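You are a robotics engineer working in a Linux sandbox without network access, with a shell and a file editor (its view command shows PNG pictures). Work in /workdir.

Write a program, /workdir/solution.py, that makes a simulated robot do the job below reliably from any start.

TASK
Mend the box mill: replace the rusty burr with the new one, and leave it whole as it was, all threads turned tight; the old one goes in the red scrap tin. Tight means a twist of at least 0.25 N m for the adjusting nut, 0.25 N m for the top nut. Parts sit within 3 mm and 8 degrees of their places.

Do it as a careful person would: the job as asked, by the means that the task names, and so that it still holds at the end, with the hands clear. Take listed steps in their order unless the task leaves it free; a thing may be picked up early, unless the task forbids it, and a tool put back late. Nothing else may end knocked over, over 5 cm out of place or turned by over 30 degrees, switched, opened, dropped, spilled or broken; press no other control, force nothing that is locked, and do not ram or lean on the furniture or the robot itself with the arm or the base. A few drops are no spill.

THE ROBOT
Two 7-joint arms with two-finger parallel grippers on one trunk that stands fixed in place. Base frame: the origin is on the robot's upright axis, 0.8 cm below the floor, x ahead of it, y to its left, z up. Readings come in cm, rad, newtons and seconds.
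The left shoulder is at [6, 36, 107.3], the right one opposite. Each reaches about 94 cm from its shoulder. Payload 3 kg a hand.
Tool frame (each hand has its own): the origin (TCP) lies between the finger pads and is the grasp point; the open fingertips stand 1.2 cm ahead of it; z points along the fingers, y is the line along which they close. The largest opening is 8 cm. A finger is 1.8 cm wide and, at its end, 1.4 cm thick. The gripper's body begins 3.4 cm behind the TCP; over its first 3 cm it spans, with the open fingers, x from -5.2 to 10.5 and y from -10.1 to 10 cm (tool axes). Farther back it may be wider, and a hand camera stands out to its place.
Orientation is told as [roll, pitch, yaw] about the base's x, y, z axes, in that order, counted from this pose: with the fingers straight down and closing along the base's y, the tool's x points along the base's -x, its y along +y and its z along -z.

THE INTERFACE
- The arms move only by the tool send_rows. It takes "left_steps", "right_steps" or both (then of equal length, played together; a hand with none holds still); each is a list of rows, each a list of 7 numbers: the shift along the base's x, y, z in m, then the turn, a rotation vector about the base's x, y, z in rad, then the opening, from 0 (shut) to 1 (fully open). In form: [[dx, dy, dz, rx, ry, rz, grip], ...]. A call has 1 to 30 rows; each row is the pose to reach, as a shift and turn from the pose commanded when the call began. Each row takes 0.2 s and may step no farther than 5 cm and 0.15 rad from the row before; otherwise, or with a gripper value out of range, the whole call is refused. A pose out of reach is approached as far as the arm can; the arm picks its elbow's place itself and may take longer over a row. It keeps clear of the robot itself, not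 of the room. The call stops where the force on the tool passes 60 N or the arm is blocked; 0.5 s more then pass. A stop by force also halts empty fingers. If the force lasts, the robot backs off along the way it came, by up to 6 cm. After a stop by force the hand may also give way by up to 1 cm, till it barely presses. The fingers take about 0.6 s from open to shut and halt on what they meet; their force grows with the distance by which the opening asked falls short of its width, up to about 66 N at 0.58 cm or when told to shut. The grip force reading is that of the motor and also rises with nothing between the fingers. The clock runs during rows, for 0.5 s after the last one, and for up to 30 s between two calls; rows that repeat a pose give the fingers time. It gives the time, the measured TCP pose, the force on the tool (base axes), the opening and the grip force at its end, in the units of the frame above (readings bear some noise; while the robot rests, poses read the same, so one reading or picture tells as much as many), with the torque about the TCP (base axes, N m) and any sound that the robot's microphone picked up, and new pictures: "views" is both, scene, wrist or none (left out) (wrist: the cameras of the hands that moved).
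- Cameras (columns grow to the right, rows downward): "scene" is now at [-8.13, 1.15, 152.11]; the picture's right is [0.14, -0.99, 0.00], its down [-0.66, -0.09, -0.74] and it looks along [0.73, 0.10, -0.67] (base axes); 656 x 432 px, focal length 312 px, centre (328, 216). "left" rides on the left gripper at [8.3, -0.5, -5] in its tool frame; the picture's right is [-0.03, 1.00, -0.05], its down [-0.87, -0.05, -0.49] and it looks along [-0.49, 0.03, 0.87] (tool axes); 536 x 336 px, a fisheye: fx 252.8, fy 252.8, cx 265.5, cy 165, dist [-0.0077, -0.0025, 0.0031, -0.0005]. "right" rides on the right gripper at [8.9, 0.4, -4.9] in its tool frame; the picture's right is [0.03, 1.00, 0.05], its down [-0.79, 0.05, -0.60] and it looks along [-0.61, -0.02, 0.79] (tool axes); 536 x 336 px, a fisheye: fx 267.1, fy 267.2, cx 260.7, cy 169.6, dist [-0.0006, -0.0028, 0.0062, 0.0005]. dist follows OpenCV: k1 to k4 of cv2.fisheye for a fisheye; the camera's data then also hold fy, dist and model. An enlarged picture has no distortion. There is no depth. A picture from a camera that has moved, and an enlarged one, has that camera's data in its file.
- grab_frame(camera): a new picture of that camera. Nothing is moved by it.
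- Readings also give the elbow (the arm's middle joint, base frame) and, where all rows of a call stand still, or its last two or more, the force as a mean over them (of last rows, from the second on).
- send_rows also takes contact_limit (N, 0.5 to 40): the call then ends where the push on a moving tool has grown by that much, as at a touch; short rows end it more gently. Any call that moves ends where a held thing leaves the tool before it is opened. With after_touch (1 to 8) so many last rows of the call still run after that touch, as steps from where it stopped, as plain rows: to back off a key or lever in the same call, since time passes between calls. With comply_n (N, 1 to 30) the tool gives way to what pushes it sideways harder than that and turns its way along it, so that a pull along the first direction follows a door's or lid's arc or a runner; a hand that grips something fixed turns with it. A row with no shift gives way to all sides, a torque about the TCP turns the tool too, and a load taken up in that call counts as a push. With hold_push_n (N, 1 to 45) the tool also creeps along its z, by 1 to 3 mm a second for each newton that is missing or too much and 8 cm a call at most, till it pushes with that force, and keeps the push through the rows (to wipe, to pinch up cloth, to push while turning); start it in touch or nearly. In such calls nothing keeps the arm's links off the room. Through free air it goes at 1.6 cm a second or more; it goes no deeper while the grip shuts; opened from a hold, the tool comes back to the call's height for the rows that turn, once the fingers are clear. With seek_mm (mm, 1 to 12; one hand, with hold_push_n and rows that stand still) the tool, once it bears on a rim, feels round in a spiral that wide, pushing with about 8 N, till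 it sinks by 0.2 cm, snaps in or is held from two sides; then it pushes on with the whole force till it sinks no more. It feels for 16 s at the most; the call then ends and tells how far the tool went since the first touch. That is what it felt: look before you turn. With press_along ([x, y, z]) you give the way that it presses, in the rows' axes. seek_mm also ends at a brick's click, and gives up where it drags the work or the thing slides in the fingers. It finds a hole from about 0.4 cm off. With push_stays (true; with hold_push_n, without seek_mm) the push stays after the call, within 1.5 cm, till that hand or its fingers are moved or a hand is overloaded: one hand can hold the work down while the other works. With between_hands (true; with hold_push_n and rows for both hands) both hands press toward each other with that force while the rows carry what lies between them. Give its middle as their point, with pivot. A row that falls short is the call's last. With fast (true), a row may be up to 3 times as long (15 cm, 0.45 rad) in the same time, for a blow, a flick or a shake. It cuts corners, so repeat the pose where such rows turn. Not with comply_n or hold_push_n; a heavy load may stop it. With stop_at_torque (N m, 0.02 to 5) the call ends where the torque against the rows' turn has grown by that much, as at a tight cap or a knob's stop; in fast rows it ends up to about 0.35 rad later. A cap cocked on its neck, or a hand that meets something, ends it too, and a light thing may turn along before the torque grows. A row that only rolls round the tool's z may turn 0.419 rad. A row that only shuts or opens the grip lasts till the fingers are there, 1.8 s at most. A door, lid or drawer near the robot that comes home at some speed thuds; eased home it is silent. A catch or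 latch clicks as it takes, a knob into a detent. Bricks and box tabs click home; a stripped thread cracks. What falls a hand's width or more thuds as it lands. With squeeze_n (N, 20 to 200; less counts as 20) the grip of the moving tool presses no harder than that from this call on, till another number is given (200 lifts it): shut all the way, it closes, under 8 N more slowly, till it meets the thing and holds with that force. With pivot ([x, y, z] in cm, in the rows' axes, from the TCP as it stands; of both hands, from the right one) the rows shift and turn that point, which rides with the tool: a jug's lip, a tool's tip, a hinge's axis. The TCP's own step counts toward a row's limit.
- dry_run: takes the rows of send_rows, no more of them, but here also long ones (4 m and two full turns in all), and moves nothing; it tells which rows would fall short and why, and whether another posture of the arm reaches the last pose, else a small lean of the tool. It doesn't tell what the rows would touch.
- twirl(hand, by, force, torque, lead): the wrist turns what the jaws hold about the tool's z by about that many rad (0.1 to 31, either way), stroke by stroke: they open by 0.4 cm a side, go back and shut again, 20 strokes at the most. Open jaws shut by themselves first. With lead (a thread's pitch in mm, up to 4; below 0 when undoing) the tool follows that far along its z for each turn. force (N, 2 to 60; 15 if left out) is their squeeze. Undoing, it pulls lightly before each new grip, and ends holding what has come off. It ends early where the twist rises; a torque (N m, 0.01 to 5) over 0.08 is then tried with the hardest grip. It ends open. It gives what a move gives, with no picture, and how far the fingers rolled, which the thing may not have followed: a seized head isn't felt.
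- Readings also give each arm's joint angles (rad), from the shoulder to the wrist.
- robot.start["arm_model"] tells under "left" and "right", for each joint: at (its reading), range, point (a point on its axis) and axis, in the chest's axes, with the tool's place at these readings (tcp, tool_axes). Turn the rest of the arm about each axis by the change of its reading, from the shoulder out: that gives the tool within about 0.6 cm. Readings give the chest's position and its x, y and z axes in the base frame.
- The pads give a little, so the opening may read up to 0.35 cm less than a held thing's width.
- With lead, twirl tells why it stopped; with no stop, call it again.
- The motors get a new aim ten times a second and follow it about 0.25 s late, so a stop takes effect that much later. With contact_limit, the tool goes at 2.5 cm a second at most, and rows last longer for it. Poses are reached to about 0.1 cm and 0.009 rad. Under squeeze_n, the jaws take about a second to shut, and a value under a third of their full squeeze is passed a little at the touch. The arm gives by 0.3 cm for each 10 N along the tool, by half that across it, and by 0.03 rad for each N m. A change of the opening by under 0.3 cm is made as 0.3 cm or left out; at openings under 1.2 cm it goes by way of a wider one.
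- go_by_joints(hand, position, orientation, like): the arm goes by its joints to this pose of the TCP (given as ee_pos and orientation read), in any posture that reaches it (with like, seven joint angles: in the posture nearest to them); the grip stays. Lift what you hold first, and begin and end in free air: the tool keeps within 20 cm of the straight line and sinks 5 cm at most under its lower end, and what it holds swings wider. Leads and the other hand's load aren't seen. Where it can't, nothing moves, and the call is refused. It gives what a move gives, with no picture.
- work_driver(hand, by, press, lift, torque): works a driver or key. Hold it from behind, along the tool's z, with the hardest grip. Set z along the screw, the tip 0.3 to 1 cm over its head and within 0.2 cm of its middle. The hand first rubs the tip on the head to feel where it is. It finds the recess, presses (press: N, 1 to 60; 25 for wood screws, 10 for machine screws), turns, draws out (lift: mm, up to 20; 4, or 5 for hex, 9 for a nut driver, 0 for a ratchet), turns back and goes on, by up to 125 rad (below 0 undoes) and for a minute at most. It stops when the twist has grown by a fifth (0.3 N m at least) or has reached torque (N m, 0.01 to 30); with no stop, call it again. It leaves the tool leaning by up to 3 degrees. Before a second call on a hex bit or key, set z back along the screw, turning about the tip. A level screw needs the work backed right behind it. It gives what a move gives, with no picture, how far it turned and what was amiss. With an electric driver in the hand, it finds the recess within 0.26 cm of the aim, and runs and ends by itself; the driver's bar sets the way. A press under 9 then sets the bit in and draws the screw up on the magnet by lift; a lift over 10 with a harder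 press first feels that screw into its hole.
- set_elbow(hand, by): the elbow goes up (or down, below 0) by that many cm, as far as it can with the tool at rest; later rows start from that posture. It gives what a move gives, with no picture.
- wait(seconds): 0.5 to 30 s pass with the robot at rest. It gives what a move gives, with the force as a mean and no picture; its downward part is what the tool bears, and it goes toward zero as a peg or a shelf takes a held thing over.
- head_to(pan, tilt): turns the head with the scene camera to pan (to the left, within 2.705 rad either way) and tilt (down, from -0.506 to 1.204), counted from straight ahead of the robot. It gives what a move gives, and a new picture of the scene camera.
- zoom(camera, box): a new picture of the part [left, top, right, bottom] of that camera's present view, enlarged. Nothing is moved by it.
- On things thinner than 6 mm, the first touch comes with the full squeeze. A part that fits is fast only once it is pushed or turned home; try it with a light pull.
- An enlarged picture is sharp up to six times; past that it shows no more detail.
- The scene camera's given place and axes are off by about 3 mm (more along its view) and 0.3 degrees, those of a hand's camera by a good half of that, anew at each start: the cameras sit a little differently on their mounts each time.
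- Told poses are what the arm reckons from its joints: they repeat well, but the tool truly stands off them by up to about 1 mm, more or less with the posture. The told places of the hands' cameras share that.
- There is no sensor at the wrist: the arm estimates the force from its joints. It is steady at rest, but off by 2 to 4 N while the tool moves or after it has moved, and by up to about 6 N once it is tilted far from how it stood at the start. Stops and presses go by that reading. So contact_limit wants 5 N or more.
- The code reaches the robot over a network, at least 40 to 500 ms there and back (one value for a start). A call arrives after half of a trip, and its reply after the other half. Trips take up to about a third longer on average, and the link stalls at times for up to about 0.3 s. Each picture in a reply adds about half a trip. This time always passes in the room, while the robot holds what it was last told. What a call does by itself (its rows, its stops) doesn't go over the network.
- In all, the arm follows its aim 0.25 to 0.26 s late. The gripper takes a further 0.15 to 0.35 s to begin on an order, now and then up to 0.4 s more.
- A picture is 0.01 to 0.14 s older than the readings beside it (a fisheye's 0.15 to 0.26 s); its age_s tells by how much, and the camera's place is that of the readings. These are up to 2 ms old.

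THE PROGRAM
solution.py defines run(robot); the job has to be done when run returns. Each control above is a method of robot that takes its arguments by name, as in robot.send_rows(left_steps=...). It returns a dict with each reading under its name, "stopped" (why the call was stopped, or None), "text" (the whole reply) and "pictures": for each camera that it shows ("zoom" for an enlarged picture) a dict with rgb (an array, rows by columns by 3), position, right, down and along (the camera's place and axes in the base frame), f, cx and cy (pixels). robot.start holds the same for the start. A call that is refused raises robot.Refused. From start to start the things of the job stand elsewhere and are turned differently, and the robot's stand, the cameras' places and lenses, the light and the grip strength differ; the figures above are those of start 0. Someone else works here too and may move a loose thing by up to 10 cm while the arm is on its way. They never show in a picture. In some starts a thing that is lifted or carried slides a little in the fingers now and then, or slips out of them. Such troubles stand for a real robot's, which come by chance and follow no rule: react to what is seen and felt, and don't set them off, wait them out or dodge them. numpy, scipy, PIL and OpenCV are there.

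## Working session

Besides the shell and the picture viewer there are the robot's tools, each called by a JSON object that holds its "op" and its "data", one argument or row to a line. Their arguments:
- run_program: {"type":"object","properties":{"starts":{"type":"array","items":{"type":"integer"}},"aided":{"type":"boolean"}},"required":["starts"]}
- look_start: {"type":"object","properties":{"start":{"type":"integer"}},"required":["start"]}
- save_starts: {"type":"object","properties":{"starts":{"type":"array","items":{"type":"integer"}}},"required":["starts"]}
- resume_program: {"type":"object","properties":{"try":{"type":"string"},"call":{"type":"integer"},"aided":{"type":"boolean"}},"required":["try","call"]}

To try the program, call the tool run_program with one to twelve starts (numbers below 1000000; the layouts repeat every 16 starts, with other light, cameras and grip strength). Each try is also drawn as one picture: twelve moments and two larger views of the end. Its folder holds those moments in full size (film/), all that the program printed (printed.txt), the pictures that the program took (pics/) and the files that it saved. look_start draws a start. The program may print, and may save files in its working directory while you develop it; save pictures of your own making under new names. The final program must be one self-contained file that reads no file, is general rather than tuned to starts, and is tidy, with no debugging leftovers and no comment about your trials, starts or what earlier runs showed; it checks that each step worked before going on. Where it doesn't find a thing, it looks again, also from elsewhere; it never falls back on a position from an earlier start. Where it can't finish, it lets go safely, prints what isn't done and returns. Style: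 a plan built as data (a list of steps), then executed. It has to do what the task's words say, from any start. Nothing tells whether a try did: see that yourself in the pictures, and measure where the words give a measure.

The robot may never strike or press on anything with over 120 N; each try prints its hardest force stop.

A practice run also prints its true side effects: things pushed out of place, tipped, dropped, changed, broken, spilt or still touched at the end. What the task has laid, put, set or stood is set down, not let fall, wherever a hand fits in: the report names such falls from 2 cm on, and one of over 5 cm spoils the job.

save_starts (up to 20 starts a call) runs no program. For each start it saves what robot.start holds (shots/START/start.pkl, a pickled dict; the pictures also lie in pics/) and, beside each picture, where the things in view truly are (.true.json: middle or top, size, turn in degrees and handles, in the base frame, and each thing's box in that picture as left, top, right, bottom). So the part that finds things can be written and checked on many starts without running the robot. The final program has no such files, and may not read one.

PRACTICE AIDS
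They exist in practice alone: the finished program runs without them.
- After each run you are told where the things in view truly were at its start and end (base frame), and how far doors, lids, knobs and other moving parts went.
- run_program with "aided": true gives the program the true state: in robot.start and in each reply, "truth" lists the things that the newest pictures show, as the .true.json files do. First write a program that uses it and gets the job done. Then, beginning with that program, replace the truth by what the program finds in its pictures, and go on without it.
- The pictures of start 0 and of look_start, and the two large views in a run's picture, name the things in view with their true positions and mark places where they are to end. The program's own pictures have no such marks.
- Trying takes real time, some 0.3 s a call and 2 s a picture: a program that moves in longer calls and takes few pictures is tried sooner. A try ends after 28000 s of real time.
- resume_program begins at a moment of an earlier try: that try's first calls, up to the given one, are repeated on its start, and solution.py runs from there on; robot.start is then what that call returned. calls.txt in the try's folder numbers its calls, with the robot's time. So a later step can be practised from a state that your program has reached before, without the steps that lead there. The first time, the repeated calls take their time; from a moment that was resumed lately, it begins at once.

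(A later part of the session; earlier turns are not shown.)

```bash
cd /workdir && cat dev/src/55_handling.py dev/src/70_plan.py dev/src/90_dev.py
```

```text
# ---------------------------------------------------------------- taking up and laying down

class Handling(Bench):
    """Taking parts from the board and laying them down on it."""

    def __init__(self, robot):
        super().__init__(robot)
        self.spots_tried, self.held_width = [], 0.0

    def grasp(self, pose, hold, turn, lean):
        """The stance for a hold on a part, with the hand turned that far from the part's yaw."""
        point, yaw = pose.out([hold.x, 0, hold.z]), pose.yaw + turn
        if pose.upright:
            point, lean = point + GRIP_HEIGHT * pose.axes[:, 2], lean + pose.axes[:, 2] @ heading(yaw)
        point[2] = max(point[2], self.under(point)[2] + GRIP_HEIGHT + min(abs(lean), 0.2))
        return self.arm.wound(stance(point, yaw, lean))

    def gape(self, hold, room=1.3):
        return hold.width * self.mill.scale + room

    def ease_of(self, pose, way, obstacles):
        return self.arm.ease(self.grasp(pose, *way), self.gape(way[0], 2.2), obstacles)

    def best_grasp(self, part):
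        """The easiest of the ways to take a part from the board; if it can be, one that gets it ready."""
        obstacles, ready, found = self.obstacles(part), part.ready_ways(part.pose), []
        for way in ready + part.other_ways():
            ease, (_, turn, lean) = self.ease_of(part.pose, way, obstacles), way
            merit = 3 if way in ready and ease > 0.4 else -abs(np.sin(2 * turn))
            hand = self.grasp(part.pose, *way)
            cost = 0.6 * abs(lean) + 0.1 * abs(hand[3] - self.arm.aim[3]) + 0.5 * self.overhang(hand)
            if ease > -0.8:
                found.append((merit + min(ease, 2.0) - cost, way))
        if not found:
            raise Trouble(f"the hand cannot get at the {part.name}")
        log("grasp " + part.name, None, max(found)[0], *max(found)[1]) #DEV
        return max(found)[1]

    def holding(self, part, point, yaw):
        """The stance, at a yaw of the hand, in which the held part stands on a point as upright as can be."""
        up = FINGERS_DOWN @ part.pose.axes[:, 2]
        hand = stance(point, yaw, np.clip(-np.arctan2(up[0], up[2]), BACK_LEAN, part.hold.steepest))
        pose = part.pose.carried_by(tool_frame(hand))
        foot = at_height(pose.origin, pose.out(part.corners)[:, 2].min())
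        return self.arm.wound(hand + stance(point - foot, 0))

    def check_grip(self, part):
        width = self.arm.read("width")
        if width < 0.3 or part.hold is part.holds[0] and abs(width - self.gape(part.hold, 0)) > 0.35:
            raise Trouble(f"the fingers did not close on the {part.name}")

    def shut_on(self, part, hand):
        """Go down to a stance round a part, shut the fingers, and note how it sits in them."""
        if self.arm.feel(hand, pace=0.4) > 0.3:
            raise Trouble(f"the hand met something over the {part.name}")
        self.arm.jaws(0)
        self.check_grip(part)
        self.note_held(part)

    def note_held(self, part):
        part.place, part.pose = "hand", part.pose.seen_from(self.arm.frame)
        part.pose.origin[1] -= part.pose.out([part.hold.x, 0, part.hold.z])[1]
        self.held_width = self.arm.read("width")

    def let_go(self, part, place):
        """Open the fingers round a part that stands on something, and rise clear of it."""
        part.pose, part.place = self.pose_of(part), place
        self.arm.jaws(self.gape(part.hold))
        self.arm.go(self.risen())

    def spot_among(self, part, obstacles, margin):
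        """A bare place where a part can be laid and later taken again: the hand's stance, and its pose."""
        arm, held = self.arm, part.place == "hand"
        lying = Pose(np.zeros(3), np.eye(3), self.mill.scale)
        if held:
            lying = part.pose.carried_by(tool_frame(self.holding(part, np.zeros(3), 0.0)))
        footprint, spots = lying.out(part.corners[::4]) * [1, 1, 0], []
        nearest = cKDTree(obstacles[obstacles[:, 2] < self.board.middle[2] + 5, :2])
        bare = colour_map(self.overview, self.board, "board")
        for point in self.board.grid(1.5):
            if nearest.query(point[:2])[0] < margin + 2:
                continue
            behind = (point - self.board.middle) @ heading(self.board.yaw)
            for wrist in np.arange(-3.1, 1.71, 0.6 if part.round else 0.3):
                yaw = arm.yaw_for(point, wrist)
                place = Pose(point, posed(yaw), 1.0)
                inset = self.board.inset(place.out(footprint)).min()
                cost = (0.1 * span(point - self.mill.origin) + 0.25 * max(0.0, behind) + 0.4 * max(0.0, 6 - inset)
                        + 0.15 * abs(yaw - arm.aim[3]) + 3 * part.lean * np.cos(wrist) ** 2)
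                if inset > 1.5:
                    spots.append((cost, place))
        for _, place in sorted(spots, key=lambda item: item[0]):
            foot, pose = place.out(footprint), lying.carried_by(place)
            hand = (self.holding(part, place.origin, place.yaw) if held
                    else self.grasp(pose, part.hold, 0, part.lean))
            if (arm.spare_reach(hand) > margin and self.overhang(hand) < 2 - margin
                    and nearest.query(foot[:, :2])[0].min() > margin + 1
                    and sample(bare, project(self.overview, foot)).mean() > 0.7
                    and arm.ease(hand, self.gape(part.hold, 2.2), obstacles) > margin
                    and any(self.ease_of(pose, way, obstacles) > margin for way in part.ready_ways(pose))):
                return hand, pose
        return None, None

    def free_spot(self, part):
        """The stance for laying a part down; if it can be, where it leaves room for the long parts."""
        long_parts = [other for other in self.parts.values() if not other.round]
        waiting = [other for other in long_parts[::-1] if other.place == "mill"]
        rooms = [other.finger_room(other.pose) for other in long_parts if other.place == "board"]
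        for margin, others in ((1.4, waiting), (0.6, waiting), (0.6, [])):
            obstacles = np.vstack([self.obstacles(part), *rooms, *self.spots_tried[-2:]])
            for other in others + [part]:
                hand, pose = self.spot_among(other, obstacles, margin)
                if pose is None:
                    break
                if other is part:
                    return hand
                obstacles = np.vstack([obstacles, posts(other.shape, pose), other.finger_room(pose)])
        self.spots_tried.clear()
        raise Trouble(f"there is no room on the board for the {part.name}")

    def set_down(self, part, hand, place):
        """Lower the held part to a stance in which it stands, and let go of it."""
        self.spots_tried.append(posts(part.shape, part.pose.carried_by(tool_frame(hand))))
        self.travel(raised(hand, 5), surely_free=True)
        if self.arm.feel(raised(hand, 2), pace=0.5) > 0.5:
            raise Trouble(f"the {part.name} met something on its way down")
        short = self.arm.feel(raised(hand, -1.0))
        log("set down " + part.name, None, short - 1.0) #DEV
        if not 0.2 < short < 1.35 + 0.4 * len(self.spots_tried):
            raise Trouble(f"the {part.name} did not come down where it should")
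        self.let_go(part, place)
        self.spots_tried.clear()

    def lay_aside(self, part):
        self.set_down(part, self.free_spot(part), "board")
        if part.pose.upright:
            part.pose = Pose(self.under(part.pose.origin), posed(part.pose.yaw), self.mill.scale)
        else:
            part.place = "unknown"

    def pick_up(self, part):
        """Take a part from the board. Tells whether it is held as the mill needs it."""
        arm = self.arm
        for _ in range(2):
            if part.place == "unknown":
                self.search(part)
            way = self.best_grasp(part)
            part.hold, ready = way[0], part.pose.upright and way in part.ready_ways(part.pose)
            arm.opening = 8.0
            self.travel(raised(self.grasp(part.pose, *way), 7))
            middle = part.pose.out(part.middle)
            ways = [posed(yaw) @ part.pose.axes for yaw in ([0] if part.round else [0, -0.06, 0.06])]
            pose = self.fit_on_board(part, arm.look(middle, part.radius + 2), middle, 1.5, ways)
            if pose:
                part.pose = pose
                break
            part.place = "unknown"
        arm.jaws(self.gape(part.hold, 2.2))
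        hand = self.grasp(part.pose, *way)
        arm.feel(raised(hand, 4), pace=0.5)
        self.shut_on(part, hand)
        arm.go(raised(arm.aim, 3))
        return ready

    def fetch(self, part):
        """Take a part from the board as the mill needs it, by way of a bare place if it lies awkwardly."""
        for _ in range(5):
            if part.place == "hand":
                self.lay_aside(part)
            if self.pick_up(part):
                return
        raise Trouble(f"the {part.name} cannot be taken in the right way")


# ---------------------------------------------------------------- the plan

PLAN = [
    ("find and measure the mill", Job.find_mill),
    ("find the scrap tin and the new burr", Job.find_spares),
    ("feel the height of the board", Job.touch_board),
    ("bring the mill within reach", Job.bring_near),
    ("note how the handle and the bridge lie", Job.note_directions),
    ("take off the top nut", Job.remove, "top nut"),
    ("take off the handle", Job.remove, "handle"),
    ("take off the adjusting nut", Job.remove, "adjusting nut"),
    ("take off the bridge", Job.remove, "bridge"),
    ("put the rusty burr in the scrap tin", Job.scrap, "rusty burr"),
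    ("put in the new burr", Job.put_on, "new burr"),
    ("put on the bridge", Job.put_on, "bridge"),
    ("put on the adjusting nut", Job.put_on, "adjusting nut"),
    ("tighten the adjusting nut", Job.tighten, "adjusting nut"),
    ("put on the handle", Job.put_on, "handle"),
    ("point the handle as it was", Job.aim_handle),
    ("put on the top nut", Job.put_on, "top nut"),
    ("tighten the top nut", Job.tighten, "top nut"),
    ("see that the mill stands as it did", Job.turn_mill_back),
    ("see that the rusty burr is still in the tin", Job.scrap, "rusty burr"),
    ("let go and take the hand away", Job.stand_clear),
]
ATTEMPTS = 7


def carry_out(job, title, action, *arguments):
    """Do one step, trying again after trouble. Tells whether it got done."""
    for attempt in range(ATTEMPTS):
        try:
            if attempt:
                job.recover()
            log("== " + title) #DEV
            action(job, *arguments)
            return True
        except (Trouble, job.robot.Refused) as trouble:
            print(f"{title}: {trouble}")
            log(f"TROUBLE {trouble} / {title}") #DEV
    return False


def run(robot):
    job = Job(robot)
    DEV["job"] = job #DEV
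    for index, step in enumerate(PLAN):
        if not carry_out(job, *step):
            carry_out(job, *PLAN[-1])
            print("Not done:", "; ".join(title for title, *_ in PLAN[index:]))
            return
    print("The mill is mended.")

# ---- development logging
import pickle, time, traceback
DEV = {"truth": {}, "events": [], "zooms": 0, "t": 0.0, "lines": [], "calls": 0}
NAMES = {"handle": "box mill handle", "bridge": "mill bridge", "mill": "wooden box mill", "tin": "red scrap tin"}
np.set_printoptions(precision=2, suppress=True, linewidth=220)


def fmt(v):
    if isinstance(v, (bool, np.bool_, str)) or v is None: return str(v)
    return str(np.round(np.asarray(v, float), 2))


def log(tag, fit=None, *extra):
    job = DEV.get("job"); text = f"[{DEV['calls']} t{DEV['t']:.0f} z{DEV['zooms']}] {tag}"
    name = next((n for n in ("top nut", "handle", "adjusting nut", "bridge", "rusty burr", "new burr", "tin", "mill") if tag.endswith(n)), None)
    t = DEV["truth"].get(NAMES.get(name, name))
    if fit is not None:
        p = fit.pose
        mid = job.parts[name].middle if name in job.parts else np.array([0, -0.42, 7.8])
        text += f" sup {fit.support:.2f} yaw {np.degrees(p.yaw):.1f} tilt {np.degrees(np.arccos(min(1, p.axes[2, 2]))):.1f}"
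        if t: text += f" err {fmt(p.out(mid) - t['centre'])} true yaw {t['yaw']} tilt {t['tilt']}"
        else: text += f" at {fmt(p.origin)}"
    elif t and not tag.startswith("=="): text += f" true {t['centre']} {t['foot_top_z']} tilt {t['tilt']}"
    text += " | " + " ".join(fmt(v) for v in extra)
    DEV["lines"].append(text)
    if job and job.arm and job.mill:
        pk = lambda p: p and (p.origin.copy(), p.axes.copy(), p.scale)
        DEV["events"].append(dict(tag=tag, zoom=DEV["zooms"], call=DEV["calls"], truth=dict(DEV["truth"]), fit=fit and pk(fit.pose), mill=pk(job.mill),
            parts={n: (p.place, pk(p.pose)) for n, p in job.parts.items()}, tin=pk(job.tin), board=(job.board.middle, job.board.yaw, job.board.half),
            extra={n: (tuple(p.hold), p.yaw_on_mill, p.turns) for n, p in job.parts.items()}, first_yaw=job.first_yaw, arm=job.arm.name, aim=job.arm.aim.copy(), error=job.arm.camera_error.copy(),
            reply={k: v for k, v in job.arm.reply.items() if k not in ("pictures", "truth", "arm_model")}))


class Spy:
    def __init__(self, robot):
        self.robot, self.start, self.Refused = robot, robot.start, robot.Refused
        self.note(robot.start)

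    def note(self, reply):
        for t in reply.get("truth") or []:
            if "centre" in t and "size" in t: DEV["truth"][t["name"]] = t

    def __getattr__(self, name):
        def call(**k):
            reply = getattr(self.robot, name)(**k); self.note(reply); DEV["calls"] += 1
            DEV["zooms"] += name == "zoom"; DEV["t"] = reply.get("t", DEV["t"])
            if name == "send_rows":
                h = "left" if "left_steps" in k else "right"; rows = k[h + "_steps"]; r = lambda key: reply[h + "_" + key]
                arm = [a for a in DEV["job"].arms if a.name == h][0]
                goal = arm.aim[:3] + np.array(rows[-1][:3]) * 100
                extra = [l for l in reply["text"].split("\n") if not l.startswith(("left", "right", "chest", "head pan", "t:"))]
                DEV["lines"].append(f"    {DEV['calls']} t{reply['t']:.1f} n{len(rows)} p{r('ee_pos')} d{fmt(np.array(r('ee_pos')) - goal)} o{r('orientation')} F{r('wrist_force')} Tz{r('wrist_torque')[2]} w{r('width')} q7 {r('joint angles')[6]} e{np.round(r('elbow')).astype(int)} "
                    + str({a: b for a, b in k.items() if not a.endswith('steps')}) + (" STOP " if reply["stopped"] else " ") + " ".join(extra)[:260])
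            return reply
        return call


plain_run = run


def run(robot):
    began, cpu = time.time(), time.process_time()
    try:
        plain_run(Spy(robot))
    except Exception:
        print(traceback.format_exc()[-900:])
    print(f"t {DEV['t']:.0f} calls {DEV['calls']} zooms {DEV['zooms']} real {time.time() - began:.0f} cpu {time.process_time() - cpu:.0f}")
    open("log.txt", "w").write("\n".join(DEV["lines"]) + "\n")
    pickle.dump(DEV["events"], open("events.pkl", "wb"))
```

```bash
cd /workdir && cat dev/src/60_job.py; cat dev/src/30_room.py; ls dev/src; cat dev/ev.py dev/exp_topple.py
```

```text
# ---------------------------------------------------------------- the work on the mill

TURN, STROKE = 2 * np.pi, 5.2
RUNNING_GRIP = 140
UNDO, DO_UP = 1, -1
FINAL_TWIST, LEAST_TWIST = 0.55, 0.3
FEWEST_TURNS, MOST_TURNS = 5.0, 8.5
HANDLE_LEAD = 0.05


class Job(Handling):
    """The steps of the repair. Each may be called again after trouble, and goes on from there."""

    def over_mill(self, yaw, lean):
        """Hover over the mill and bring its pose up to date. Gives the picture."""
        self.arm.opening = 0 if self.things(["hand"]) else 8.0
        hover = stance(at_height(self.mill.origin, self.travel_height), yaw, lean)
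        self.travel(self.arm.within_reach(self.arm.wound(hover)))
        return self.sight_mill()

    def mill_yaw(self, part):
        """The hand's yaw for working on a part in the mill."""
        middle, half = self.arm.yaw_for(self.mill.origin, np.mean(WRIST_RANGE)), np.ptp(WRIST_RANGE) / 2
        if part.round:
            return self.arm.yaw_for(self.mill.origin, -3.0) if part.lean else middle
        return middle + np.clip(wrap(self.mill.yaw + part.yaw_on_mill - middle), -half, half)

    def nut_stance(self, nut, end, lift=0.0):
        """The stance on a nut as far down its thread as it has been turned, from end -1 to 1 of a stroke."""
        left = max(0.0, THREAD_LENGTH * self.mill.scale - THREAD_PITCH * max(0.0, nut.turns))
        point = self.on_axis(nut.seat).origin + (left + GRIP_HEIGHT + lift) * UP
        return stance(point, self.mill_yaw(nut) + end * STROKE / 2)

    def go_to_nut(self, nut):
        self.over_mill(self.mill_yaw(nut), 0.0)
        self.arm.opening = self.gape(nut.hold, 2.0)
        self.travel(self.nut_stance(nut, 0))

    def regrip_nut(self, nut, hand, hard):
        self.arm.regrip(hand, self.gape(nut.hold), 200 if hard else RUNNING_GRIP / nut.hold.width)
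        self.check_grip(nut)

    def wrench(self, nut, way, count):
        """Turn a nut a little with the hardest grip, bearing down so that the mill stays put.

        Each count takes the nut at another angle. Gives the twists felt on the way.
        """
        arm, twists = self.arm, []
        self.regrip_nut(nut, self.nut_stance(nut, 0.11 * way * (count - 3), 0.2), hard=True)
        arm.play(line(arm.aim, raised(arm.aim, -0.35), 0.15, 0.1))
        while len(twists) < 7 and (way == UNDO or sum(twists[-2:]) < 2 * FINAL_TWIST):
            arm.play(line(arm.aim, arm.aim + [0, 0, 0, 0.05 * way, 0], 1, 0.03))
            twists.append(-way * arm.read("wrist_torque")[2])
            nut.turns -= 0.05 * way / TURN
        log("twists", None, twists, nut.turns, arm.read("gripper_force"), arm.read("width"), [DEV["truth"].get(n, {}).get("yaw", 0) for n in (nut.name, "box mill handle")]) #DEV
        return np.array(twists)

    def loosen(self, nut):
        """Break a tight nut loose without dragging the mill round."""
        for count in range(6):
            twists = self.wrench(nut, UNDO, count)
            if self.follow_mill() > 0.2:
                raise Trouble(f"the mill turns along with the {nut.name}")
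            if twists.mean() < 0.15:
                return

    def unscrew(self, nut):
        """Turn a nut off its thread, and end holding it just over the thread."""
        arm, nut.turns = self.arm, THREAD_LENGTH * self.mill.scale / THREAD_PITCH
        self.go_to_nut(nut)
        self.loosen(nut)
        for stroke in range(13):
            self.regrip_nut(nut, self.nut_stance(nut, -1), hard=stroke == 0 or stroke >= 7)
            nut.turns -= STROKE / TURN
            arm.play(line(arm.aim, self.nut_stance(nut, 1), 1, 0.4))
            if stroke >= 7:
                arm.play(line(arm.aim, raised(arm.aim, 0.5), 0.15, 0.1))
                log("pull " + nut.name, None, arm.read("wrist_force")[2]) #DEV
                if arm.read("wrist_force")[2] > -5:
                    nut.pose = self.on_axis(nut.seat + THREAD_LENGTH + 0.5 / self.mill.scale)
                    return self.note_held(nut)
                arm.play(line(arm.aim, raised(arm.aim, -0.5), 0.15, 0.1))
        raise Trouble(f"the {nut.name} does not come off its thread")

    def sight_handle(self):
        """Bring up to date how the handle points and droops on the spindle."""
        handle, fits = self.parts["handle"], []
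        pic = self.over_mill(self.mill_yaw(handle), 0.0)
        for droop in (0.0, 0.12):
            guess = Pose(self.on_axis(handle.seat + droop).origin, posed(0, droop), self.mill.scale)
            yaws = handle.pose.yaw + np.arange(-0.8, 0.81, 0.03)
            guess.axes = posed(best_yaw(HANDLE, guess, [pic], yaws, self.screens(handle)), droop)
            fits.append(self.fit_on_mill(handle, pic, guess))
        fit = max(fits, key=lambda item: item.support)
        if fit.support < 0.28:
            raise Trouble("the handle is not to be seen on the mill")
        handle.pose = fit.pose

    def grip_in_mill(self, part):
        """Shut the fingers on a loose part that sits on the spindle."""
        arm = self.arm
        if part.shape is HANDLE:
            self.sight_handle()
        else:
            self.over_mill(self.mill_yaw(part), part.lean)
            part.pose = Pose(self.on_axis(part.seat).origin, posed(self.mill_yaw(part)), self.mill.scale)
        hand = self.grasp(part.pose, part.hold, 0, part.lean)
        if part.shape is HANDLE and arm.ease(hand, 0, np.empty((0, 3))) < 0.5:
            hand = self.grasp(part.pose, part.hold, np.pi, part.lean)
        arm.opening = self.gape(part.hold)
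        arm.go(arm.within_reach(raised(hand, self.travel_height - hand[2])))
        self.shut_on(part, hand)

    def take_off(self, part):
        """Lift a part off the spindle, if it is on it, and end holding it."""
        arm, place = self.arm, part.place
        if place not in ("mill", "spindle"):
            return
        part.hold, part.place = part.holds[0], "unknown" if place == "spindle" else place
        (self.unscrew if part.threaded else self.grip_in_mill)(part)
        gripped = arm.aim
        if part.shape is HANDLE:
            arm.feel(self.holding(part, self.pose_of(part).out(0.65 * UP) - 0.4 * UP, arm.aim[3]), 9, 0.15)
        short = arm.slide(self.on_axis(SPINDLE_TOP).origin[2] + 1 - self.pose_of(part).origin[2])
        if short > 0.5 or not self.mill_stands():
            arm.feel(gripped)
            self.let_go(part, "mill")
            raise Trouble(f"the {part.name} sticks on the spindle")

    def thread_on(self, part):
        """Lower the held part over the spindle until it rests, and let go of it."""
        arm, part.turns = self.arm, 0.0
        rest = part.seat + THREAD_LENGTH * part.threaded

        def at(height, extra):
            return self.holding(part, self.mill.out(height * UP) + extra * UP, self.mill_yaw(part))

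        for attempt in range(3):
            self.over_mill(*at(SPINDLE_TOP, 0)[3:])
            arm.feel(at(SPINDLE_TOP, 1.2), pace=0.5)
            self.sight_in_hand(part, 0.0 if attempt else 0.45)
            arm.go(at(SPINDLE_TOP, 0.6))
            short = arm.feel(at(SPINDLE_TOP, -0.7), pace=0.15)
            log("entry " + part.name, None, short) #DEV
            if short > 0.48 and attempt:
                arm.play([arm.aim] * 2, hold_push_n=6, seek_mm=4, press_along=[0, 0, -1])
                arm.start_afresh()
                short = arm.aim[2] - at(SPINDLE_TOP, -0.7)[2]
            if short <= 0.48:
                sink = arm.aim[2] - at(rest, 0)[2]
                if sink > 1.5:
                    arm.slide(1 - sink)
                short = arm.feel(raised(arm.aim, at(rest, -0.4)[2] - arm.aim[2]), pace=0.15)
                log("rest " + part.name, None, short - 0.4) #DEV
                if short < (1.0 if part.shape is BURR else 0.75):
                    return self.let_go(part, "mill")
            if arm.slide(at(SPINDLE_TOP, 1.2)[2] - arm.aim[2]) > 0.5:
                break
        raise Trouble(f"the {part.name} does not go down the spindle")

    def run_down(self, nut):
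        """Run a nut down with a light grip, until the twist rises or its thread must be at an end."""
        arm, free = self.arm, True
        while free and nut.turns < MOST_TURNS:
            self.regrip_nut(nut, self.nut_stance(nut, 1, 0.2), hard=False)
            quick = nut.turns + STROKE / TURN < FEWEST_TURNS
            if nut.turns == 0 or not quick:
                arm.play(line(arm.aim, raised(arm.aim, -0.25), 0.15, 0.1))
            begin, end = arm.aim, arm.aim - stance(THREAD_PITCH * STROKE / TURN * UP, STROKE)
            limit = 0.5 if quick else float(np.clip(0.3 - arm.read("wrist_torque")[2], 0.15, 0.5))
            free = arm.play(line(begin, end, 1, 0.4 if quick else 0.175), stop_at_torque=limit)
            nut.turns += max(0.0, begin[3] - arm.aim[3]) / TURN

    def carry_mill(self, wrist, lean, nearer, turn):
        """Lift the mill a little by its top nut, and set it down nearer to the robot and turned."""
        arm, nut = self.arm, self.parts["top nut"]
        yaw = arm.yaw_for(self.mill.origin, wrist)
        self.over_mill(yaw, lean)
        hand = self.grasp(self.on_axis(nut.seat + 0.2), nut.hold, yaw - self.mill.yaw, lean)
        arm.opening = 6.0
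        self.travel(hand)
        arm.jaws(0)
        self.check_grip(nut)
        shift = nearer * heading(bearing(arm.shoulder - self.mill.origin))
        goal = hand + stance(shift, turn)
        arm.play(line(hand, raised(hand, 1), 0.2, 1) + line(raised(hand, 1), raised(goal, 1), 0.4, 0.04))
        arm.play(line(arm.aim, goal, 0.15, 0.04))
        arm.jaws(6)
        arm.go(self.risen())
        self.move_mill(self.mill.moved([*shift, 0, 0, turn, 0]))
        self.over_mill(yaw, lean)

    def recover(self):
        """After trouble: note what has left the fingers, let go of what cannot be lifted, and rise."""
        arm = self.arm
        if arm is None:
            return
        held = next((part for part in self.parts.values() if part.place == "hand"), None)
        if held and arm.read("width") < max(0.2, self.held_width - 0.5):
            held.pose, held.place = self.pose_of(held), "spindle" if self.on_spindle(held) else "unknown"
            held = None
        if not held and arm.opening == 0:
            arm.jaws(min(8.0, arm.read("width") + 1.3))
        if arm.feel(self.risen(), 10, 0.5) > 0.5 and held and self.on_spindle(held):
            self.let_go(held, "spindle")

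    # Steps of the plan.

    def find_spares(self):
        self.search_tin()
        self.search(self.parts["new burr"])

    def touch_board(self):
        """Feel the board's height with the fingertips; it settles the mill's size, too."""
        arm, hand = self.arm, raised(self.free_spot(self.parts["top nut"]), FINGERTIP - GRIP_HEIGHT)
        arm.opening = 2.0
        self.spots_tried.append(hand[:3])
        self.travel(raised(hand, 1.5))
        if not 0.3 < arm.feel(raised(hand, -1.2), pace=0.15) < 2.1:
            raise Trouble("the board is not felt where it was seen")
        level = arm.measured[2] - FINGERTIP
        arm.go(raised(arm.aim, 3))
        self.spots_tried.clear()
        self.move_mill(Pose(at_height(self.mill.origin, level), self.mill.axes, self.mill.scale))
        self.fit_survey(0.004)

    def bring_near(self):
        """If the mill stands too far for the upright hand, set it a little nearer."""
        spare = self.arm.spare_reach(stance(self.mill.out(17 * UP), 0))
        if spare < 2:
            self.carry_mill(-3.1, 0.4, min(3.5 - spare, 4.0), 0.0)
            if self.arm.spare_reach(stance(self.mill.out(17 * UP), 0)) < 1:
                raise Trouble("the mill still stands too far away")

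    def note_directions(self):
        """Note which way the handle and the bridge lie, so that they go back the same way."""
        handle, bridge = self.parts["handle"], self.parts["bridge"]
        handle.yaw_on_mill = handle.pose.yaw - self.mill.yaw
        self.sight_handle()
        handle.yaw_on_mill = handle.pose.yaw - self.mill.yaw + HANDLE_LEAD
        middle = self.arm.yaw_for(self.mill.origin, np.mean(WRIST_RANGE))
        bridge.yaw_on_mill = np.pi * (abs(wrap(self.mill.yaw - middle)) > np.pi / 2)

    def remove(self, name):
        part = self.parts[name]
        self.take_off(part)
        if part.place == "hand":
            self.lay_aside(part)
        if part.place == "unknown":
            self.search(part)

    def scrap(self, name):
        part = self.parts[name]
        self.take_off(part)
        if part.place == "unknown":
            self.search(part)
        if part.place == "board" and not part.pose.upright and self.in_tin(part.pose.out(part.middle), 1):
            part.place = "tin"
        elif part.place == "board":
            self.fetch(part)
        if part.place == "hand":
            self.search_tin()
            floor, obstacles = self.under(self.tin.origin), self.obstacles(part)
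            obstacles = obstacles[obstacles[:, 2] > floor[2] + TIN_TOP]
            hands = [self.holding(part, floor, self.arm.yaw_for(floor, wrist)) for wrist in np.arange(-3, 1.6, 0.2)]
            merits = [min(2.5, self.arm.ease(hand, 4, obstacles)) - self.overhang(hand) for hand in hands]
            self.set_down(part, hands[np.argmax(merits)], "tin")
        self.search_tin()
        log("tin", None, self.tin.origin, part.pose.origin) #DEV
        if not self.in_tin(part.pose.out(part.middle), 1):
            part.place = "unknown"
            raise Trouble(f"the {name} is not in the tin")

    def put_on(self, name):
        part = self.parts[name]
        self.take_off(part)
        self.fetch(part)
        self.thread_on(part)
        if part.shape is BRIDGE:
            fit = self.fit_on_mill(part, self.over_mill(self.mill_yaw(part), 0.0), part.pose)
            if fit.support < 0.35 or fit.pose.origin[2] > self.on_axis(part.seat).origin[2] + 0.3:
                raise Trouble("the bridge does not sit on its pins")

    def tighten(self, name):
        """Run a nut down its thread and wrench it until it holds the twist, or the mill turns along."""
        arm, nut = self.arm, self.parts[name]
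        self.go_to_nut(nut)
        twist, count = 0.0, 0
        while count < 7 and twist < FINAL_TWIST - 0.04 * (count - 1):
            if count == 0:
                self.run_down(nut)
                self.follow_mill()
            twists = self.wrench(nut, DO_UP, count)
            dragged = self.follow_mill() < -0.07
            if count or dragged or twists.mean() > 0.12 or nut.turns >= MOST_TURNS:
                twist, count = max(twist, twists[-2:].mean()), count + 1
            if dragged:
                break
        arm.jaws(self.gape(nut.hold))
        arm.go(self.risen())
        nut.pose = self.on_axis(nut.seat)
        fit = self.fit_on_mill(nut, self.over_mill(arm.aim[3], 0.0), nut.pose)
        seen, proud = fit.support > 0.35, fit.pose.origin[2] - nut.pose.origin[2] > 0.35
        if proud if seen else twist < LEAST_TWIST:
            nut.turns = 2.0
            raise Trouble(f"the {name} has not come down on its seat")
        print(f"The {name} took a twist of {twist:.2f} N m" + (", and may not be tight." if twist < LEAST_TWIST else "."))

    def aim_handle(self):
        """Swing the loose handle to where the top nut, dragging it a little, will leave it as it was."""
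        handle = self.parts["handle"]
        if handle.place != "mill":
            self.put_on("handle")
        for allowed in (0.04, 0.05, 0.07):
            self.sight_handle()
            if abs(wrap(self.mill.yaw + handle.yaw_on_mill - handle.pose.yaw)) < allowed:
                return
            self.grip_in_mill(handle)
            turn, hand = wrap(self.mill.yaw + handle.yaw_on_mill - self.pose_of(handle).yaw), self.arm.aim
            self.arm.play([stance(self.mill.origin + posed(angle) @ (hand[:3] - self.mill.origin),
                                  hand[3] + angle, hand[4]) for angle in np.linspace(0, turn, 12)])
            self.let_go(handle, "mill")
        raise Trouble("the handle does not point as it did")

    def turn_mill_back(self):
        """If the mill has turned far along with its nuts, set it as it stood."""
        turn = wrap(self.first_yaw - self.mill.yaw)
        if abs(turn) > 0.26:
            self.carry_mill(np.mean(WRIST_RANGE), 0.0, 0.0, np.clip(turn, -0.55, 0.55))
        if abs(wrap(self.first_yaw - self.mill.yaw)) > 0.26:
            raise Trouble("the mill still stands turned")

    def stand_clear(self):
        """Put down whatever is still held, and take the hand away."""
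        self.recover()
        for part in self.parts.values():
            if part.place == "hand":
                self.lay_aside(part)
        if self.arm:
            self.arm.withdraw()
# ---------------------------------------------------------------- the board

BOARD_HALF, BOARD_THICKNESS = np.array([14.5, 31.7]), 1.2
WORKTOP_HEIGHT = 77.2


class Board:
    """The mending board: middle of its top, direction of its short side, half sides."""

    def __init__(self, middle, yaw, half):
        self.middle, self.yaw, self.half = middle, yaw, half

    def inset(self, points):
        """How far inside the board's edge the points lie."""
        local = (np.asarray(points) - self.middle) @ posed(self.yaw)
        return np.min(self.half - np.abs(local[..., :2]), -1)

    def grid(self, step):
        points = self.middle + level_grid(self.half.max(), step) @ posed(self.yaw).T
        return points[self.inset(points) > 1]

    def corners(self, margin):
        signs = np.array([[1, 1, 0], [1, -1, 0], [-1, -1, 0], [-1, 1, 0]])
        return self.middle + signs * [*(self.half + margin), 0] @ posed(self.yaw).T


def spot_mill(pic, height):
    """Roughly where the mill stands: a dark reddish box under a grey hopper, on an even ground."""
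    x, y = np.meshgrid(np.arange(40, 100.0), np.arange(-60, 80.0))
    places = np.c_[x.ravel(), y.ravel(), np.full(x.size, height)]
    ahead = (places - pic["position"]) * [1, 1, 0]
    ahead /= np.linalg.norm(ahead, axis=1, keepdims=True)
    colours = np.log(cv2.GaussianBlur(pic["rgb"].astype(np.float32), (0, 0), 1.2) + 6)

    def colours_at(offsets):
        points = [places + a * ahead + b * np.cross(UP, ahead) + c * UP for a, b, c in offsets]
        return cv2.remap(colours, (project(pic, points) - 0.5).astype(np.float32), None,
                         cv2.INTER_LINEAR)

    around = colours_at([(a, b, 0) for a in (-7, -3, 1, 5, 9) for b in (-9, 9)]
                        + [(-9.5, b, 0) for b in (-5, 0, 5)])
    ground = np.median(around, 0)
    box = colours_at([(-5, b, c) for b in (-4.5, -2.5, 2.5, 4.5) for c in (1, 3.5, 6, 8)]) - ground
    hopper = colours_at([r * heading(a) + 11 * UP for r in (3, 4.5) for a in range(6)]) - ground
    score = (np.exp(-np.sum((around - ground) ** 2, -1) / 0.3).mean(0)
             * (np.clip(-box[..., 1] / 0.6, 0, 1)
                * np.clip((box[..., 0] - box[..., 1] + 0.04) / 0.1, 0, 1)).mean(0)
             * (np.clip(-hopper[..., 0] / 0.4, 0, 1)
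                * np.clip((hopper[..., 2] - hopper[..., 0]) / 0.25, 0, 1)).mean(0))
    return places[np.argmax(score)] if score.max() > 0.25 else None


def find_board(pic, mill):
    """The board round the mill: a rectangle of straight edges with one colour inside."""
    chart = Chart(pic, mill, (45, 65), 0.4)
    away = np.linalg.norm(chart.points - mill, axis=-1)
    colour = np.median(chart.log[(away > 9) & (away < 13)], 0)
    tint = chart.log - colour
    alike = np.exp(-(tint.mean(-1) / 0.4) ** 2 - tint.var(-1) / 0.003)
    slopes = np.gradient(cv2.GaussianBlur(chart.log, (0, 0), 0.8), chart.cell, axis=(0, 1))

    def edges(yaw):
        along, across = (np.linalg.norm(slopes[0] * np.cos(a) + slopes[1] * np.sin(a), axis=-1)
                         for a in (yaw, yaw + np.pi / 2))
        return [np.clip((a - 3 * b) / 0.08, 0, 1) for a, b in ((along, across), (across, along))]

    found = []
    for yaw in np.radians(np.arange(-36, 37, 1.5)):
        local = chart.offsets(38, yaw)
        out = np.maximum(*(np.abs(local[k]) - BOARD_HALF[k] for k in (0, 1)))
        score = 2 * mean_under(alike, np.abs(out + 3) < 1.5)
        for axis, edge in enumerate(edges(yaw)):
            for sign in (1, -1):
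                line = (np.abs(sign * local[axis] - BOARD_HALF[axis]) < 0.25) & (out < 0.25)
                score += cv2.dilate(mean_under(edge, line), np.ones((5, 9), np.uint8))
        found.append((*chart.peak(score * (away < 22)), yaw))
    score, middle, yaw = max(found, key=lambda item: item[0])
    if score < 2.2:
        return None
    half = BOARD_HALF.copy()
    local = (chart.points - middle) @ posed(yaw)
    for axis, edge in enumerate(edges(yaw)):
        beside = np.abs(local[..., 1 - axis]) < BOARD_HALF[1 - axis] - 3
        places = BOARD_HALF[axis] + np.arange(-3.2, 3.3, 0.4)
        sides = []
        for sign in (1, -1):
            profile = np.array([edge[beside & (np.abs(sign * local[..., axis] - p) < 0.25)].mean()
                                for p in places])
            sides.append(places[np.argmax(profile >= 0.6 * profile.max())] + 0.3)
        half[axis] = np.mean(sides)
        middle = middle + posed(yaw)[:, axis] * (sides[0] - sides[1]) / 2
    return Board(middle, yaw, half)


10_geometry.py
20_shapes.py
30_room.py
35_things.py
40_arm.py
50_bench.py
55_handling.py
60_job.py
70_plan.py
90_dev.py
import sys,os,time; sys.path.insert(0,'/workdir/dev')
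from data import *
for f in sorted(glob.glob('/workdir/dev/src/*.py')): exec(open(f).read())
np.set_printoptions(precision=2,suppress=True,linewidth=200)
class R: pass
def events(run):
    files=sorted(glob.glob(f'/workdir/runs/{run}/pics/*zoom.png'),key=lambda f:int(f.split('/')[-1].split('_')[0]))
    E=pickle.load(open(f'/workdir/runs/{run}/events.pkl','rb'))
    for e in E: e['file']=files[e['zoom']-1] if e['zoom']<=len(files) else None; e['run']=run
    return E
_S=start(0)
def rebuild(e):
    r=R(); r.start=_S; j=Job(r); P=lambda p:p and Pose(p[0].copy(),p[1].copy(),p[2])
    j.mill=P(e['mill']); j.tin=P(e['tin']); j.board=Board(*e['board']); j.arm=j.arms[e['arm']=='right']; j.crank=0
    j.arm.reply=e['reply']; j.arm.aim=e['aim']; j.arm.camera_error=e['error']
    for n,(pl,p) in e['parts'].items(): j.parts[n].place=pl; j.parts[n].pose=P(p)
    p=corrected(pic(e['file']),e['error']); j.arm.look=lambda *a:p
    return j,p
def true(e,n): return e['truth'].get(NAMES.get(n,n))
def partname(e): return next((n for n in ("top nut", "handle", "adjusting nut", "bridge", "rusty burr", "new burr") if e['tag'].endswith(n)),None)
def show(e,gain=1.5):
    j,p=rebuild(e); n=partname(e)
    return draw(globals(),p,[(j.parts[n].shape if n else BODY,Pose(*e['fit']))] if e['fit'] else [],[j.arm.fingers()],gain)

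def topple(job, name, first, last):
    part, arm = job.parts[name], job.arm
    if part.place == "unknown": job.search(part)
    if not part.pose.upright: return True
    job.fetch(part)
    obstacles = job.obstacles(part)
    lean = arm.aim[4]
    ways = [stance(p + 6 * UP, arm.yaw_for(p, w), lean + last) for p in job.board.grid(3) for w in (-1.9, -1.57, 1.57) if job.board.inset(p) > 8]
    near = cKDTree(obstacles[:, :2])
    low = max(ways, key=lambda h: min(2, arm.ease(h, 6, obstacles)) - job.overhang(h) + 0.3 * min(8, near.query(h[:2])[0]))
    low[2] += job.board.middle[2] + 0.3 - tool_frame(low).out(HAND_POINTS)[:, 2].min()
    job.travel(raised(low, 2)); arm.feel(low); arm.jaws(arm.read("width") + 1)
    part.pose, part.place = job.pose_of(part), "unknown"
    arm.go(job.risen()); log("toppled " + name, None, low)
    job.search(part)
    return not part.pose.upright

def fetch_and_lay(job, name):
    job.fetch(job.parts[name]); job.lay_aside(job.parts[name])

def experiment(job, key):
    for name, turns in (("new burr", (-1.7, -1.8, -1.6)), ("top nut", (1.7, 1.6, 1.8))):
        for turn in turns:
            try:
                if topple(job, name, 0, turn): break
            except Trouble as e: print("topple", name, e); job.recover()
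        print(name, job.parts[name].pose.upright, carry_out(job, "fetch " + name, fetch_and_lay, name))
```

```bash
cd /workdir && grep -v '^    ' runs/029_start9/log.txt | cut -c1-220 | head -70; cat dev/t_search.py; cat dev/t_near.py
```

```text
[158 t420 z0] grasp new burr true [67.7, 13.8, 78.5] [76.9, 80.1] tilt 0 | 3.83 [0.  1.9 1.5 1. ] 1.57 0.68
[161 t429 z1] on board new burr sup 0.79 yaw -180.0 tilt 0.0 err [-0.05 -0.08  0.02] true yaw -73.0 tilt 0 | 0.67 [0.79]
[171 t454 z1] toppled new burr true [73.7, 48.3, 78.0] [75.5, 80.4] tilt 105 | [71.09 48.38 84.69 -1.38 -1.02]
[173 t459 z2] spots | [ 0.39 73.27 47.92] [ 0.4  60.27 56.71] [ 0.34 53.12 50.21] [ 0.4  67.89 57.27]
[175 t463 z3] on board new burr sup 0.35 yaw -0.5 tilt 106.8 err [-14.66   9.77  -1.1 ] true yaw -25.0 tilt 105 | 0.39 [0.35 0.29 0.27 0.27]
[177 t465 z4] on board new burr sup 0.57 yaw -94.9 tilt 96.9 err [-8.21  9.69 -0.84] true yaw -25.0 tilt 105 | 0.41 [0.36 0.3  0.57 0.25]
[177 t465 z4] == fetch new burr | 
[177 t465 z4] grasp new burr true [73.7, 48.3, 78.0] [75.5, 80.4] tilt 105 | 4.53 [0.   2.75 1.5  1.  ] 1.57 -0.35
[180 t478 z5] on board new burr sup 0.14 yaw -94.2 tilt 97.2 err [-6.99  9.8  -0.8 ] true yaw -25.0 tilt 105 | 0.8 [0.14]
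[182 t484 z6] spots | [ 0.34 73.74 48.28] [ 0.37 53.86 39.62] [ 0.17 55.99 45.91] [ 0.29 67.87 57.83]
[184 t488 z7] on board new burr sup 0.43 yaw -85.6 tilt 98.5 err [-19.99 -10.46  -0.88] true yaw -25.0 tilt 105 | 0.73 [0.43 0.42 0.4  0.2 ]
[184 t488 z7] grasp new burr true [73.7, 48.3, 78.0] [75.5, 80.4] tilt 105 | 4.57 [0.   2.75 1.5  1.  ] -1.57 0.7
[187 t497 z8] on board new burr sup 0.62 yaw -85.8 tilt 88.7 err [-19.87 -10.64  -0.58] true yaw -25.0 tilt 105 | 0.71 [0.62]
[191 t505 z8] TROUBLE the fingers did not close on the new burr / fetch new burr true [73.7, 48.3, 78.0] [75.5, 80.4] tilt 105 | 
[194 t516 z8] == fetch new burr | 
[194 t516 z8] grasp new burr true [73.7, 48.3, 78.0] [75.5, 80.4] tilt 105 | 4.58 [0.   2.75 1.5  1.  ] -1.57 0.7
[197 t524 z9] on board new burr sup 0.63 yaw -85.9 tilt 88.3 err [-19.89 -10.21  -0.55] true yaw -25.0 tilt 105 | 0.71 [0.63]
[201 t532 z9] TROUBLE the fingers did not close on the new burr / fetch new burr true [73.7, 48.3, 78.0] [75.5, 80.4] tilt 105 | 
[204 t543 z9] == fetch new burr | 
[204 t543 z9] grasp new burr true [73.7, 48.3, 78.0] [75.5, 80.4] tilt 105 | 4.58 [0.   2.75 1.5  1.  ] -1.57 0.7
[207 t551 z10] on board new burr sup 0.63 yaw -85.8 tilt 88.1 err [-19.9  -10.3   -0.55] true yaw -25.0 tilt 105 | 0.71 [0.63]
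[211 t559 z10] TROUBLE the fingers did not close on the new burr / fetch new burr true [73.7, 48.3, 78.0] [75.5, 80.4] tilt 105 | 
[214 t570 z10] == fetch new burr | 
[214 t570 z10] grasp new burr true [73.7, 48.3, 78.0] [75.5, 80.4] tilt 105 | 4.58 [0.   2.75 1.5  1.  ] -1.57 0.7
[217 t578 z11] on board new burr sup 0.30 yaw -85.8 tilt 88.2 err [-19.89 -10.36  -0.55] true yaw -25.0 tilt 105 | 0.72 [0.3]
[219 t581 z12] spots | [ 0.34 67.99 57.52] [ 0.32 58.78 57.71] [ 0.26 73.3  45.86] [ 0.17 70.18 39.37]
[221 t585 z13] on board new burr sup 0.33 yaw -73.8 tilt 100.0 err [-8.18 11.59 -0.92] true yaw -25.0 tilt 105 | 0.87 [0.33 0.28 0.19 0.19]
[223 t588 z14] on board new burr sup 0.40 yaw -1.2 tilt 104.2 err [-14.64   9.66  -1.03] true yaw -25.0 tilt 105 | 0.38 [0.4  0.14 0.29 0.24]
[225 t592 z15] on board new burr sup 0.55 yaw 160.2 tilt 105.3 err [-0.1  -0.08  0.14] true yaw -25.0 tilt 105 | 0.72 [0.43 0.31 0.28 0.55]
[225 t592 z15] grasp new burr true [73.7, 48.3, 78.0] [75.5, 80.4] tilt 105 | 1.7 [0.   2.75 1.5  1.  ] 1.57 -0.35
[228 t597 z15] TROUBLE the left arm did not get where it was sent / fetch new burr true [73.7, 48.3, 78.0] [75.5, 80.4] tilt 105 | 
[229 t598 z15] == fetch new burr | 
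[229 t598 z15] grasp new burr true [73.7, 48.3, 78.0] [75.5, 80.4] tilt 105 | 1.71 [0.   2.75 1.5  1.  ] 1.57 -0.35
[232 t601 z15] TROUBLE the left arm did not get where it was sent / fetch new burr true [73.7, 48.3, 78.0] [75.5, 80.4] tilt 105 | 
[233 t602 z15] == fetch new burr | 
[233 t602 z15] grasp new burr true [73.7, 48.3, 78.0] [75.5, 80.4] tilt 105 | 1.71 [0.   2.75 1.5  1.  ] 1.57 -0.35
[236 t605 z15] TROUBLE the left arm did not get where it was sent / fetch new burr true [73.7, 48.3, 78.0] [75.5, 80.4] tilt 105 | 
[237 t606 z15] == fetch new burr | 
[237 t606 z15] grasp new burr true [73.7, 48.3, 78.0] [75.5, 80.4] tilt 105 | 1.71 [0.   2.75 1.5  1.  ] 1.57 -0.35
[240 t609 z15] TROUBLE the left arm did not get where it was sent / fetch new burr true [73.7, 48.3, 78.0] [75.5, 80.4] tilt 105 | 
[240 t609 z15] grasp top nut true [63.6, 10.2, 77.9] [76.9, 78.9] tilt 0 | 4.84 [0.   0.   2.3  0.72] 1.18 0.0
[244 t613 z15] grasp top nut true [63.6, 10.2, 77.9] [76.9, 78.9] tilt 0 | 4.84 [0.   0.   2.3  0.72] 1.18 0.0
[248 t618 z15] grasp top nut true [63.6, 10.2, 77.9] [76.9, 78.9] tilt 0 | 4.84 [0.   0.   2.3  0.72] 1.18 0.0
[252 t623 z15] == fetch top nut | 
[252 t623 z15] grasp top nut true [63.6, 10.2, 77.9] [76.9, 78.9] tilt 0 | 4.84 [0.   0.   2.3  0.72] 1.18 0.0
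[255 t626 z15] TROUBLE the left arm did not get where it was sent / fetch top nut true [63.6, 10.2, 77.9] [76.9, 78.9] tilt 0 | 
[256 t627 z15] == fetch top nut | 
[256 t627 z15] grasp top nut true [63.6, 10.2, 77.9] [76.9, 78.9] tilt 0 | 4.84 [0.   0.   2.3  0.72] 1.18 0.0
[259 t630 z15] TROUBLE the left arm did not get where it was sent / fetch top nut true [63.6, 10.2, 77.9] [76.9, 78.9] tilt 0 | 
[260 t631 z15] == fetch top nut | 
[260 t631 z15] grasp top nut true [63.6, 10.2, 77.9] [76.9, 78.9] tilt 0 | 4.84 [0.   0.   2.3  0.72] 1.18 0.0
[263 t634 z15] TROUBLE the left arm did not get where it was sent / fetch top nut true [63.6, 10.2, 77.9] [76.9, 78.9] tilt 0 | 
[264 t636 z15] == fetch top nut | 
[264 t636 z15] grasp top nut true [63.6, 10.2, 77.9] [76.9, 78.9] tilt 0 | 4.85 [0.   0.   2.3  0.72] 1.18 0.0
[267 t640 z15] TROUBLE the left arm did not get where it was sent / fetch top nut true [63.6, 10.2, 77.9] [76.9, 78.9] tilt 0 | 
[268 t640 z15] == fetch top nut | 
[268 t640 z15] grasp top nut true [63.6, 10.2, 77.9] [76.9, 78.9] tilt 0 | 4.85 [0.   0.   2.3  0.72] 1.18 0.0
[271 t644 z15] TROUBLE the left arm did not get where it was sent / fetch top nut true [63.6, 10.2, 77.9] [76.9, 78.9] tilt 0 | 
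[272 t645 z15] == fetch top nut | 
[272 t645 z15] grasp top nut true [63.6, 10.2, 77.9] [76.9, 78.9] tilt 0 | 4.85 [0.   0.   2.3  0.72] 1.18 0.0
[275 t649 z15] TROUBLE the left arm did not get where it was sent / fetch top nut true [63.6, 10.2, 77.9] [76.9, 78.9] tilt 0 | 
[276 t650 z15] == fetch top nut | 
[276 t650 z15] grasp top nut true [63.6, 10.2, 77.9] [76.9, 78.9] tilt 0 | 4.85 [0.   0.   2.3  0.72] 1.18 0.0
[279 t654 z15] TROUBLE the left arm did not get where it was sent / fetch top nut true [63.6, 10.2, 77.9] [76.9, 78.9] tilt 0 | 
from ev import *
from multiprocessing import Pool
def one(a):
    run,k=a; E=events(run); e=E[k]; n=partname(e); t=true(e,n); j,p=rebuild(e); DEV['job']=j; DEV['truth']=e['truth']; part=j.parts[n]; c=np.array(t['centre'])
    if not 70<c[2]<j.board.middle[2]+3: return
    t0=time.time(); sp=j.likely_spots(part,p); t1=time.time()-t0
    sc=sorted([float(x.split()[0]) for x in DEV['lines'][-1].split('|')[1].replace('[ ','[').split('[')[1:]],reverse=True)
    rank=[i for i,s in enumerate(sp) if span(s-c)<1.5]
    out=f"{run[-2:]} {n[:5]} tilt {t['tilt']} in {j.board.inset(c):.0f} seen {int(in_picture(p,project(p,c),5))} rank {rank} {sc} {t1:.0f}s"
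    j,p=rebuild(E[k+1]); DEV['job']=j; t0=time.time()
    pose=j.fit_on_board(j.parts[n],p,c+[.7,-.6,0],2.4,part.ways_to_lie())
    return out+' || '+DEV['lines'][-1].split(n)[1].split('true')[0]+DEV['lines'][-1].split('|')[1]+f" {time.time()-t0:.0f}s"
jobs=[(r,k) for r in [f'021_start{s}' for s in (2,5,7,9,12,14,15,17)] for k,e in enumerate(events(r)) if e['tag'].startswith('wide')]
for o in sorted(filter(None,Pool(4).map(one,jobs)),key=lambda o:o[3:14]): print(o)
from ev import *
from multiprocessing import Pool
def one(a):
    run,k=a; e=events(run)[k]; n=partname(e); t=true(e,n); j,p=rebuild(e); DEV['job']=j; DEV['truth']=e['truth']; part=j.parts[n]; c=np.array(t['centre'])
    if not 70<c[2]<j.board.middle[2]+3 or not in_picture(p,project(p,c),60): return
    if not part.round and e['tag'].startswith('close'): return
    W=part.ways_to_lie(); r=[]
    for ways in ([W[:1],W[1:]] if part.round else [[posed(np.radians(t['yaw']+3))]]):
        j.fit_on_board(part,p,c+[.4,-.3,0],1.5,ways); l=DEV['lines'][-1]
        r+=[float(l.split('sup ')[1].split()[0]),span(Pose(*DEV['events'][-1]['fit']).out(part.middle)-c),float(l.split('|')[1].split()[0])]
    return n,t['tilt']>10,run[:3]+run[9:],k,np.round(r,2)
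runs=[os.path.basename(r) for r in sorted(glob.glob('../runs/016*')+glob.glob('../runs/021*'))]
jobs=[(r,k) for r in runs for k,e in enumerate(events(r)) if e['tag'].startswith(('on board','close'))]
O=list(filter(None,Pool(2).map(one,jobs)))
for n in sorted({o[0] for o in O}):
    A=np.array([o[4] for o in O if o[0]==n and not o[1]])
    if len(A): print(n,len(A),'upright: median',np.median(A,0),'min',A.min(0),'max',A.max(0))
    for o in O:
        if o[0]==n and (o[1] or o[4][0]<.5 or o[4][1]>.2 or len(o[4])>3 and o[4][3]>o[4][0]-.05): print('   ',*o[1:])
```

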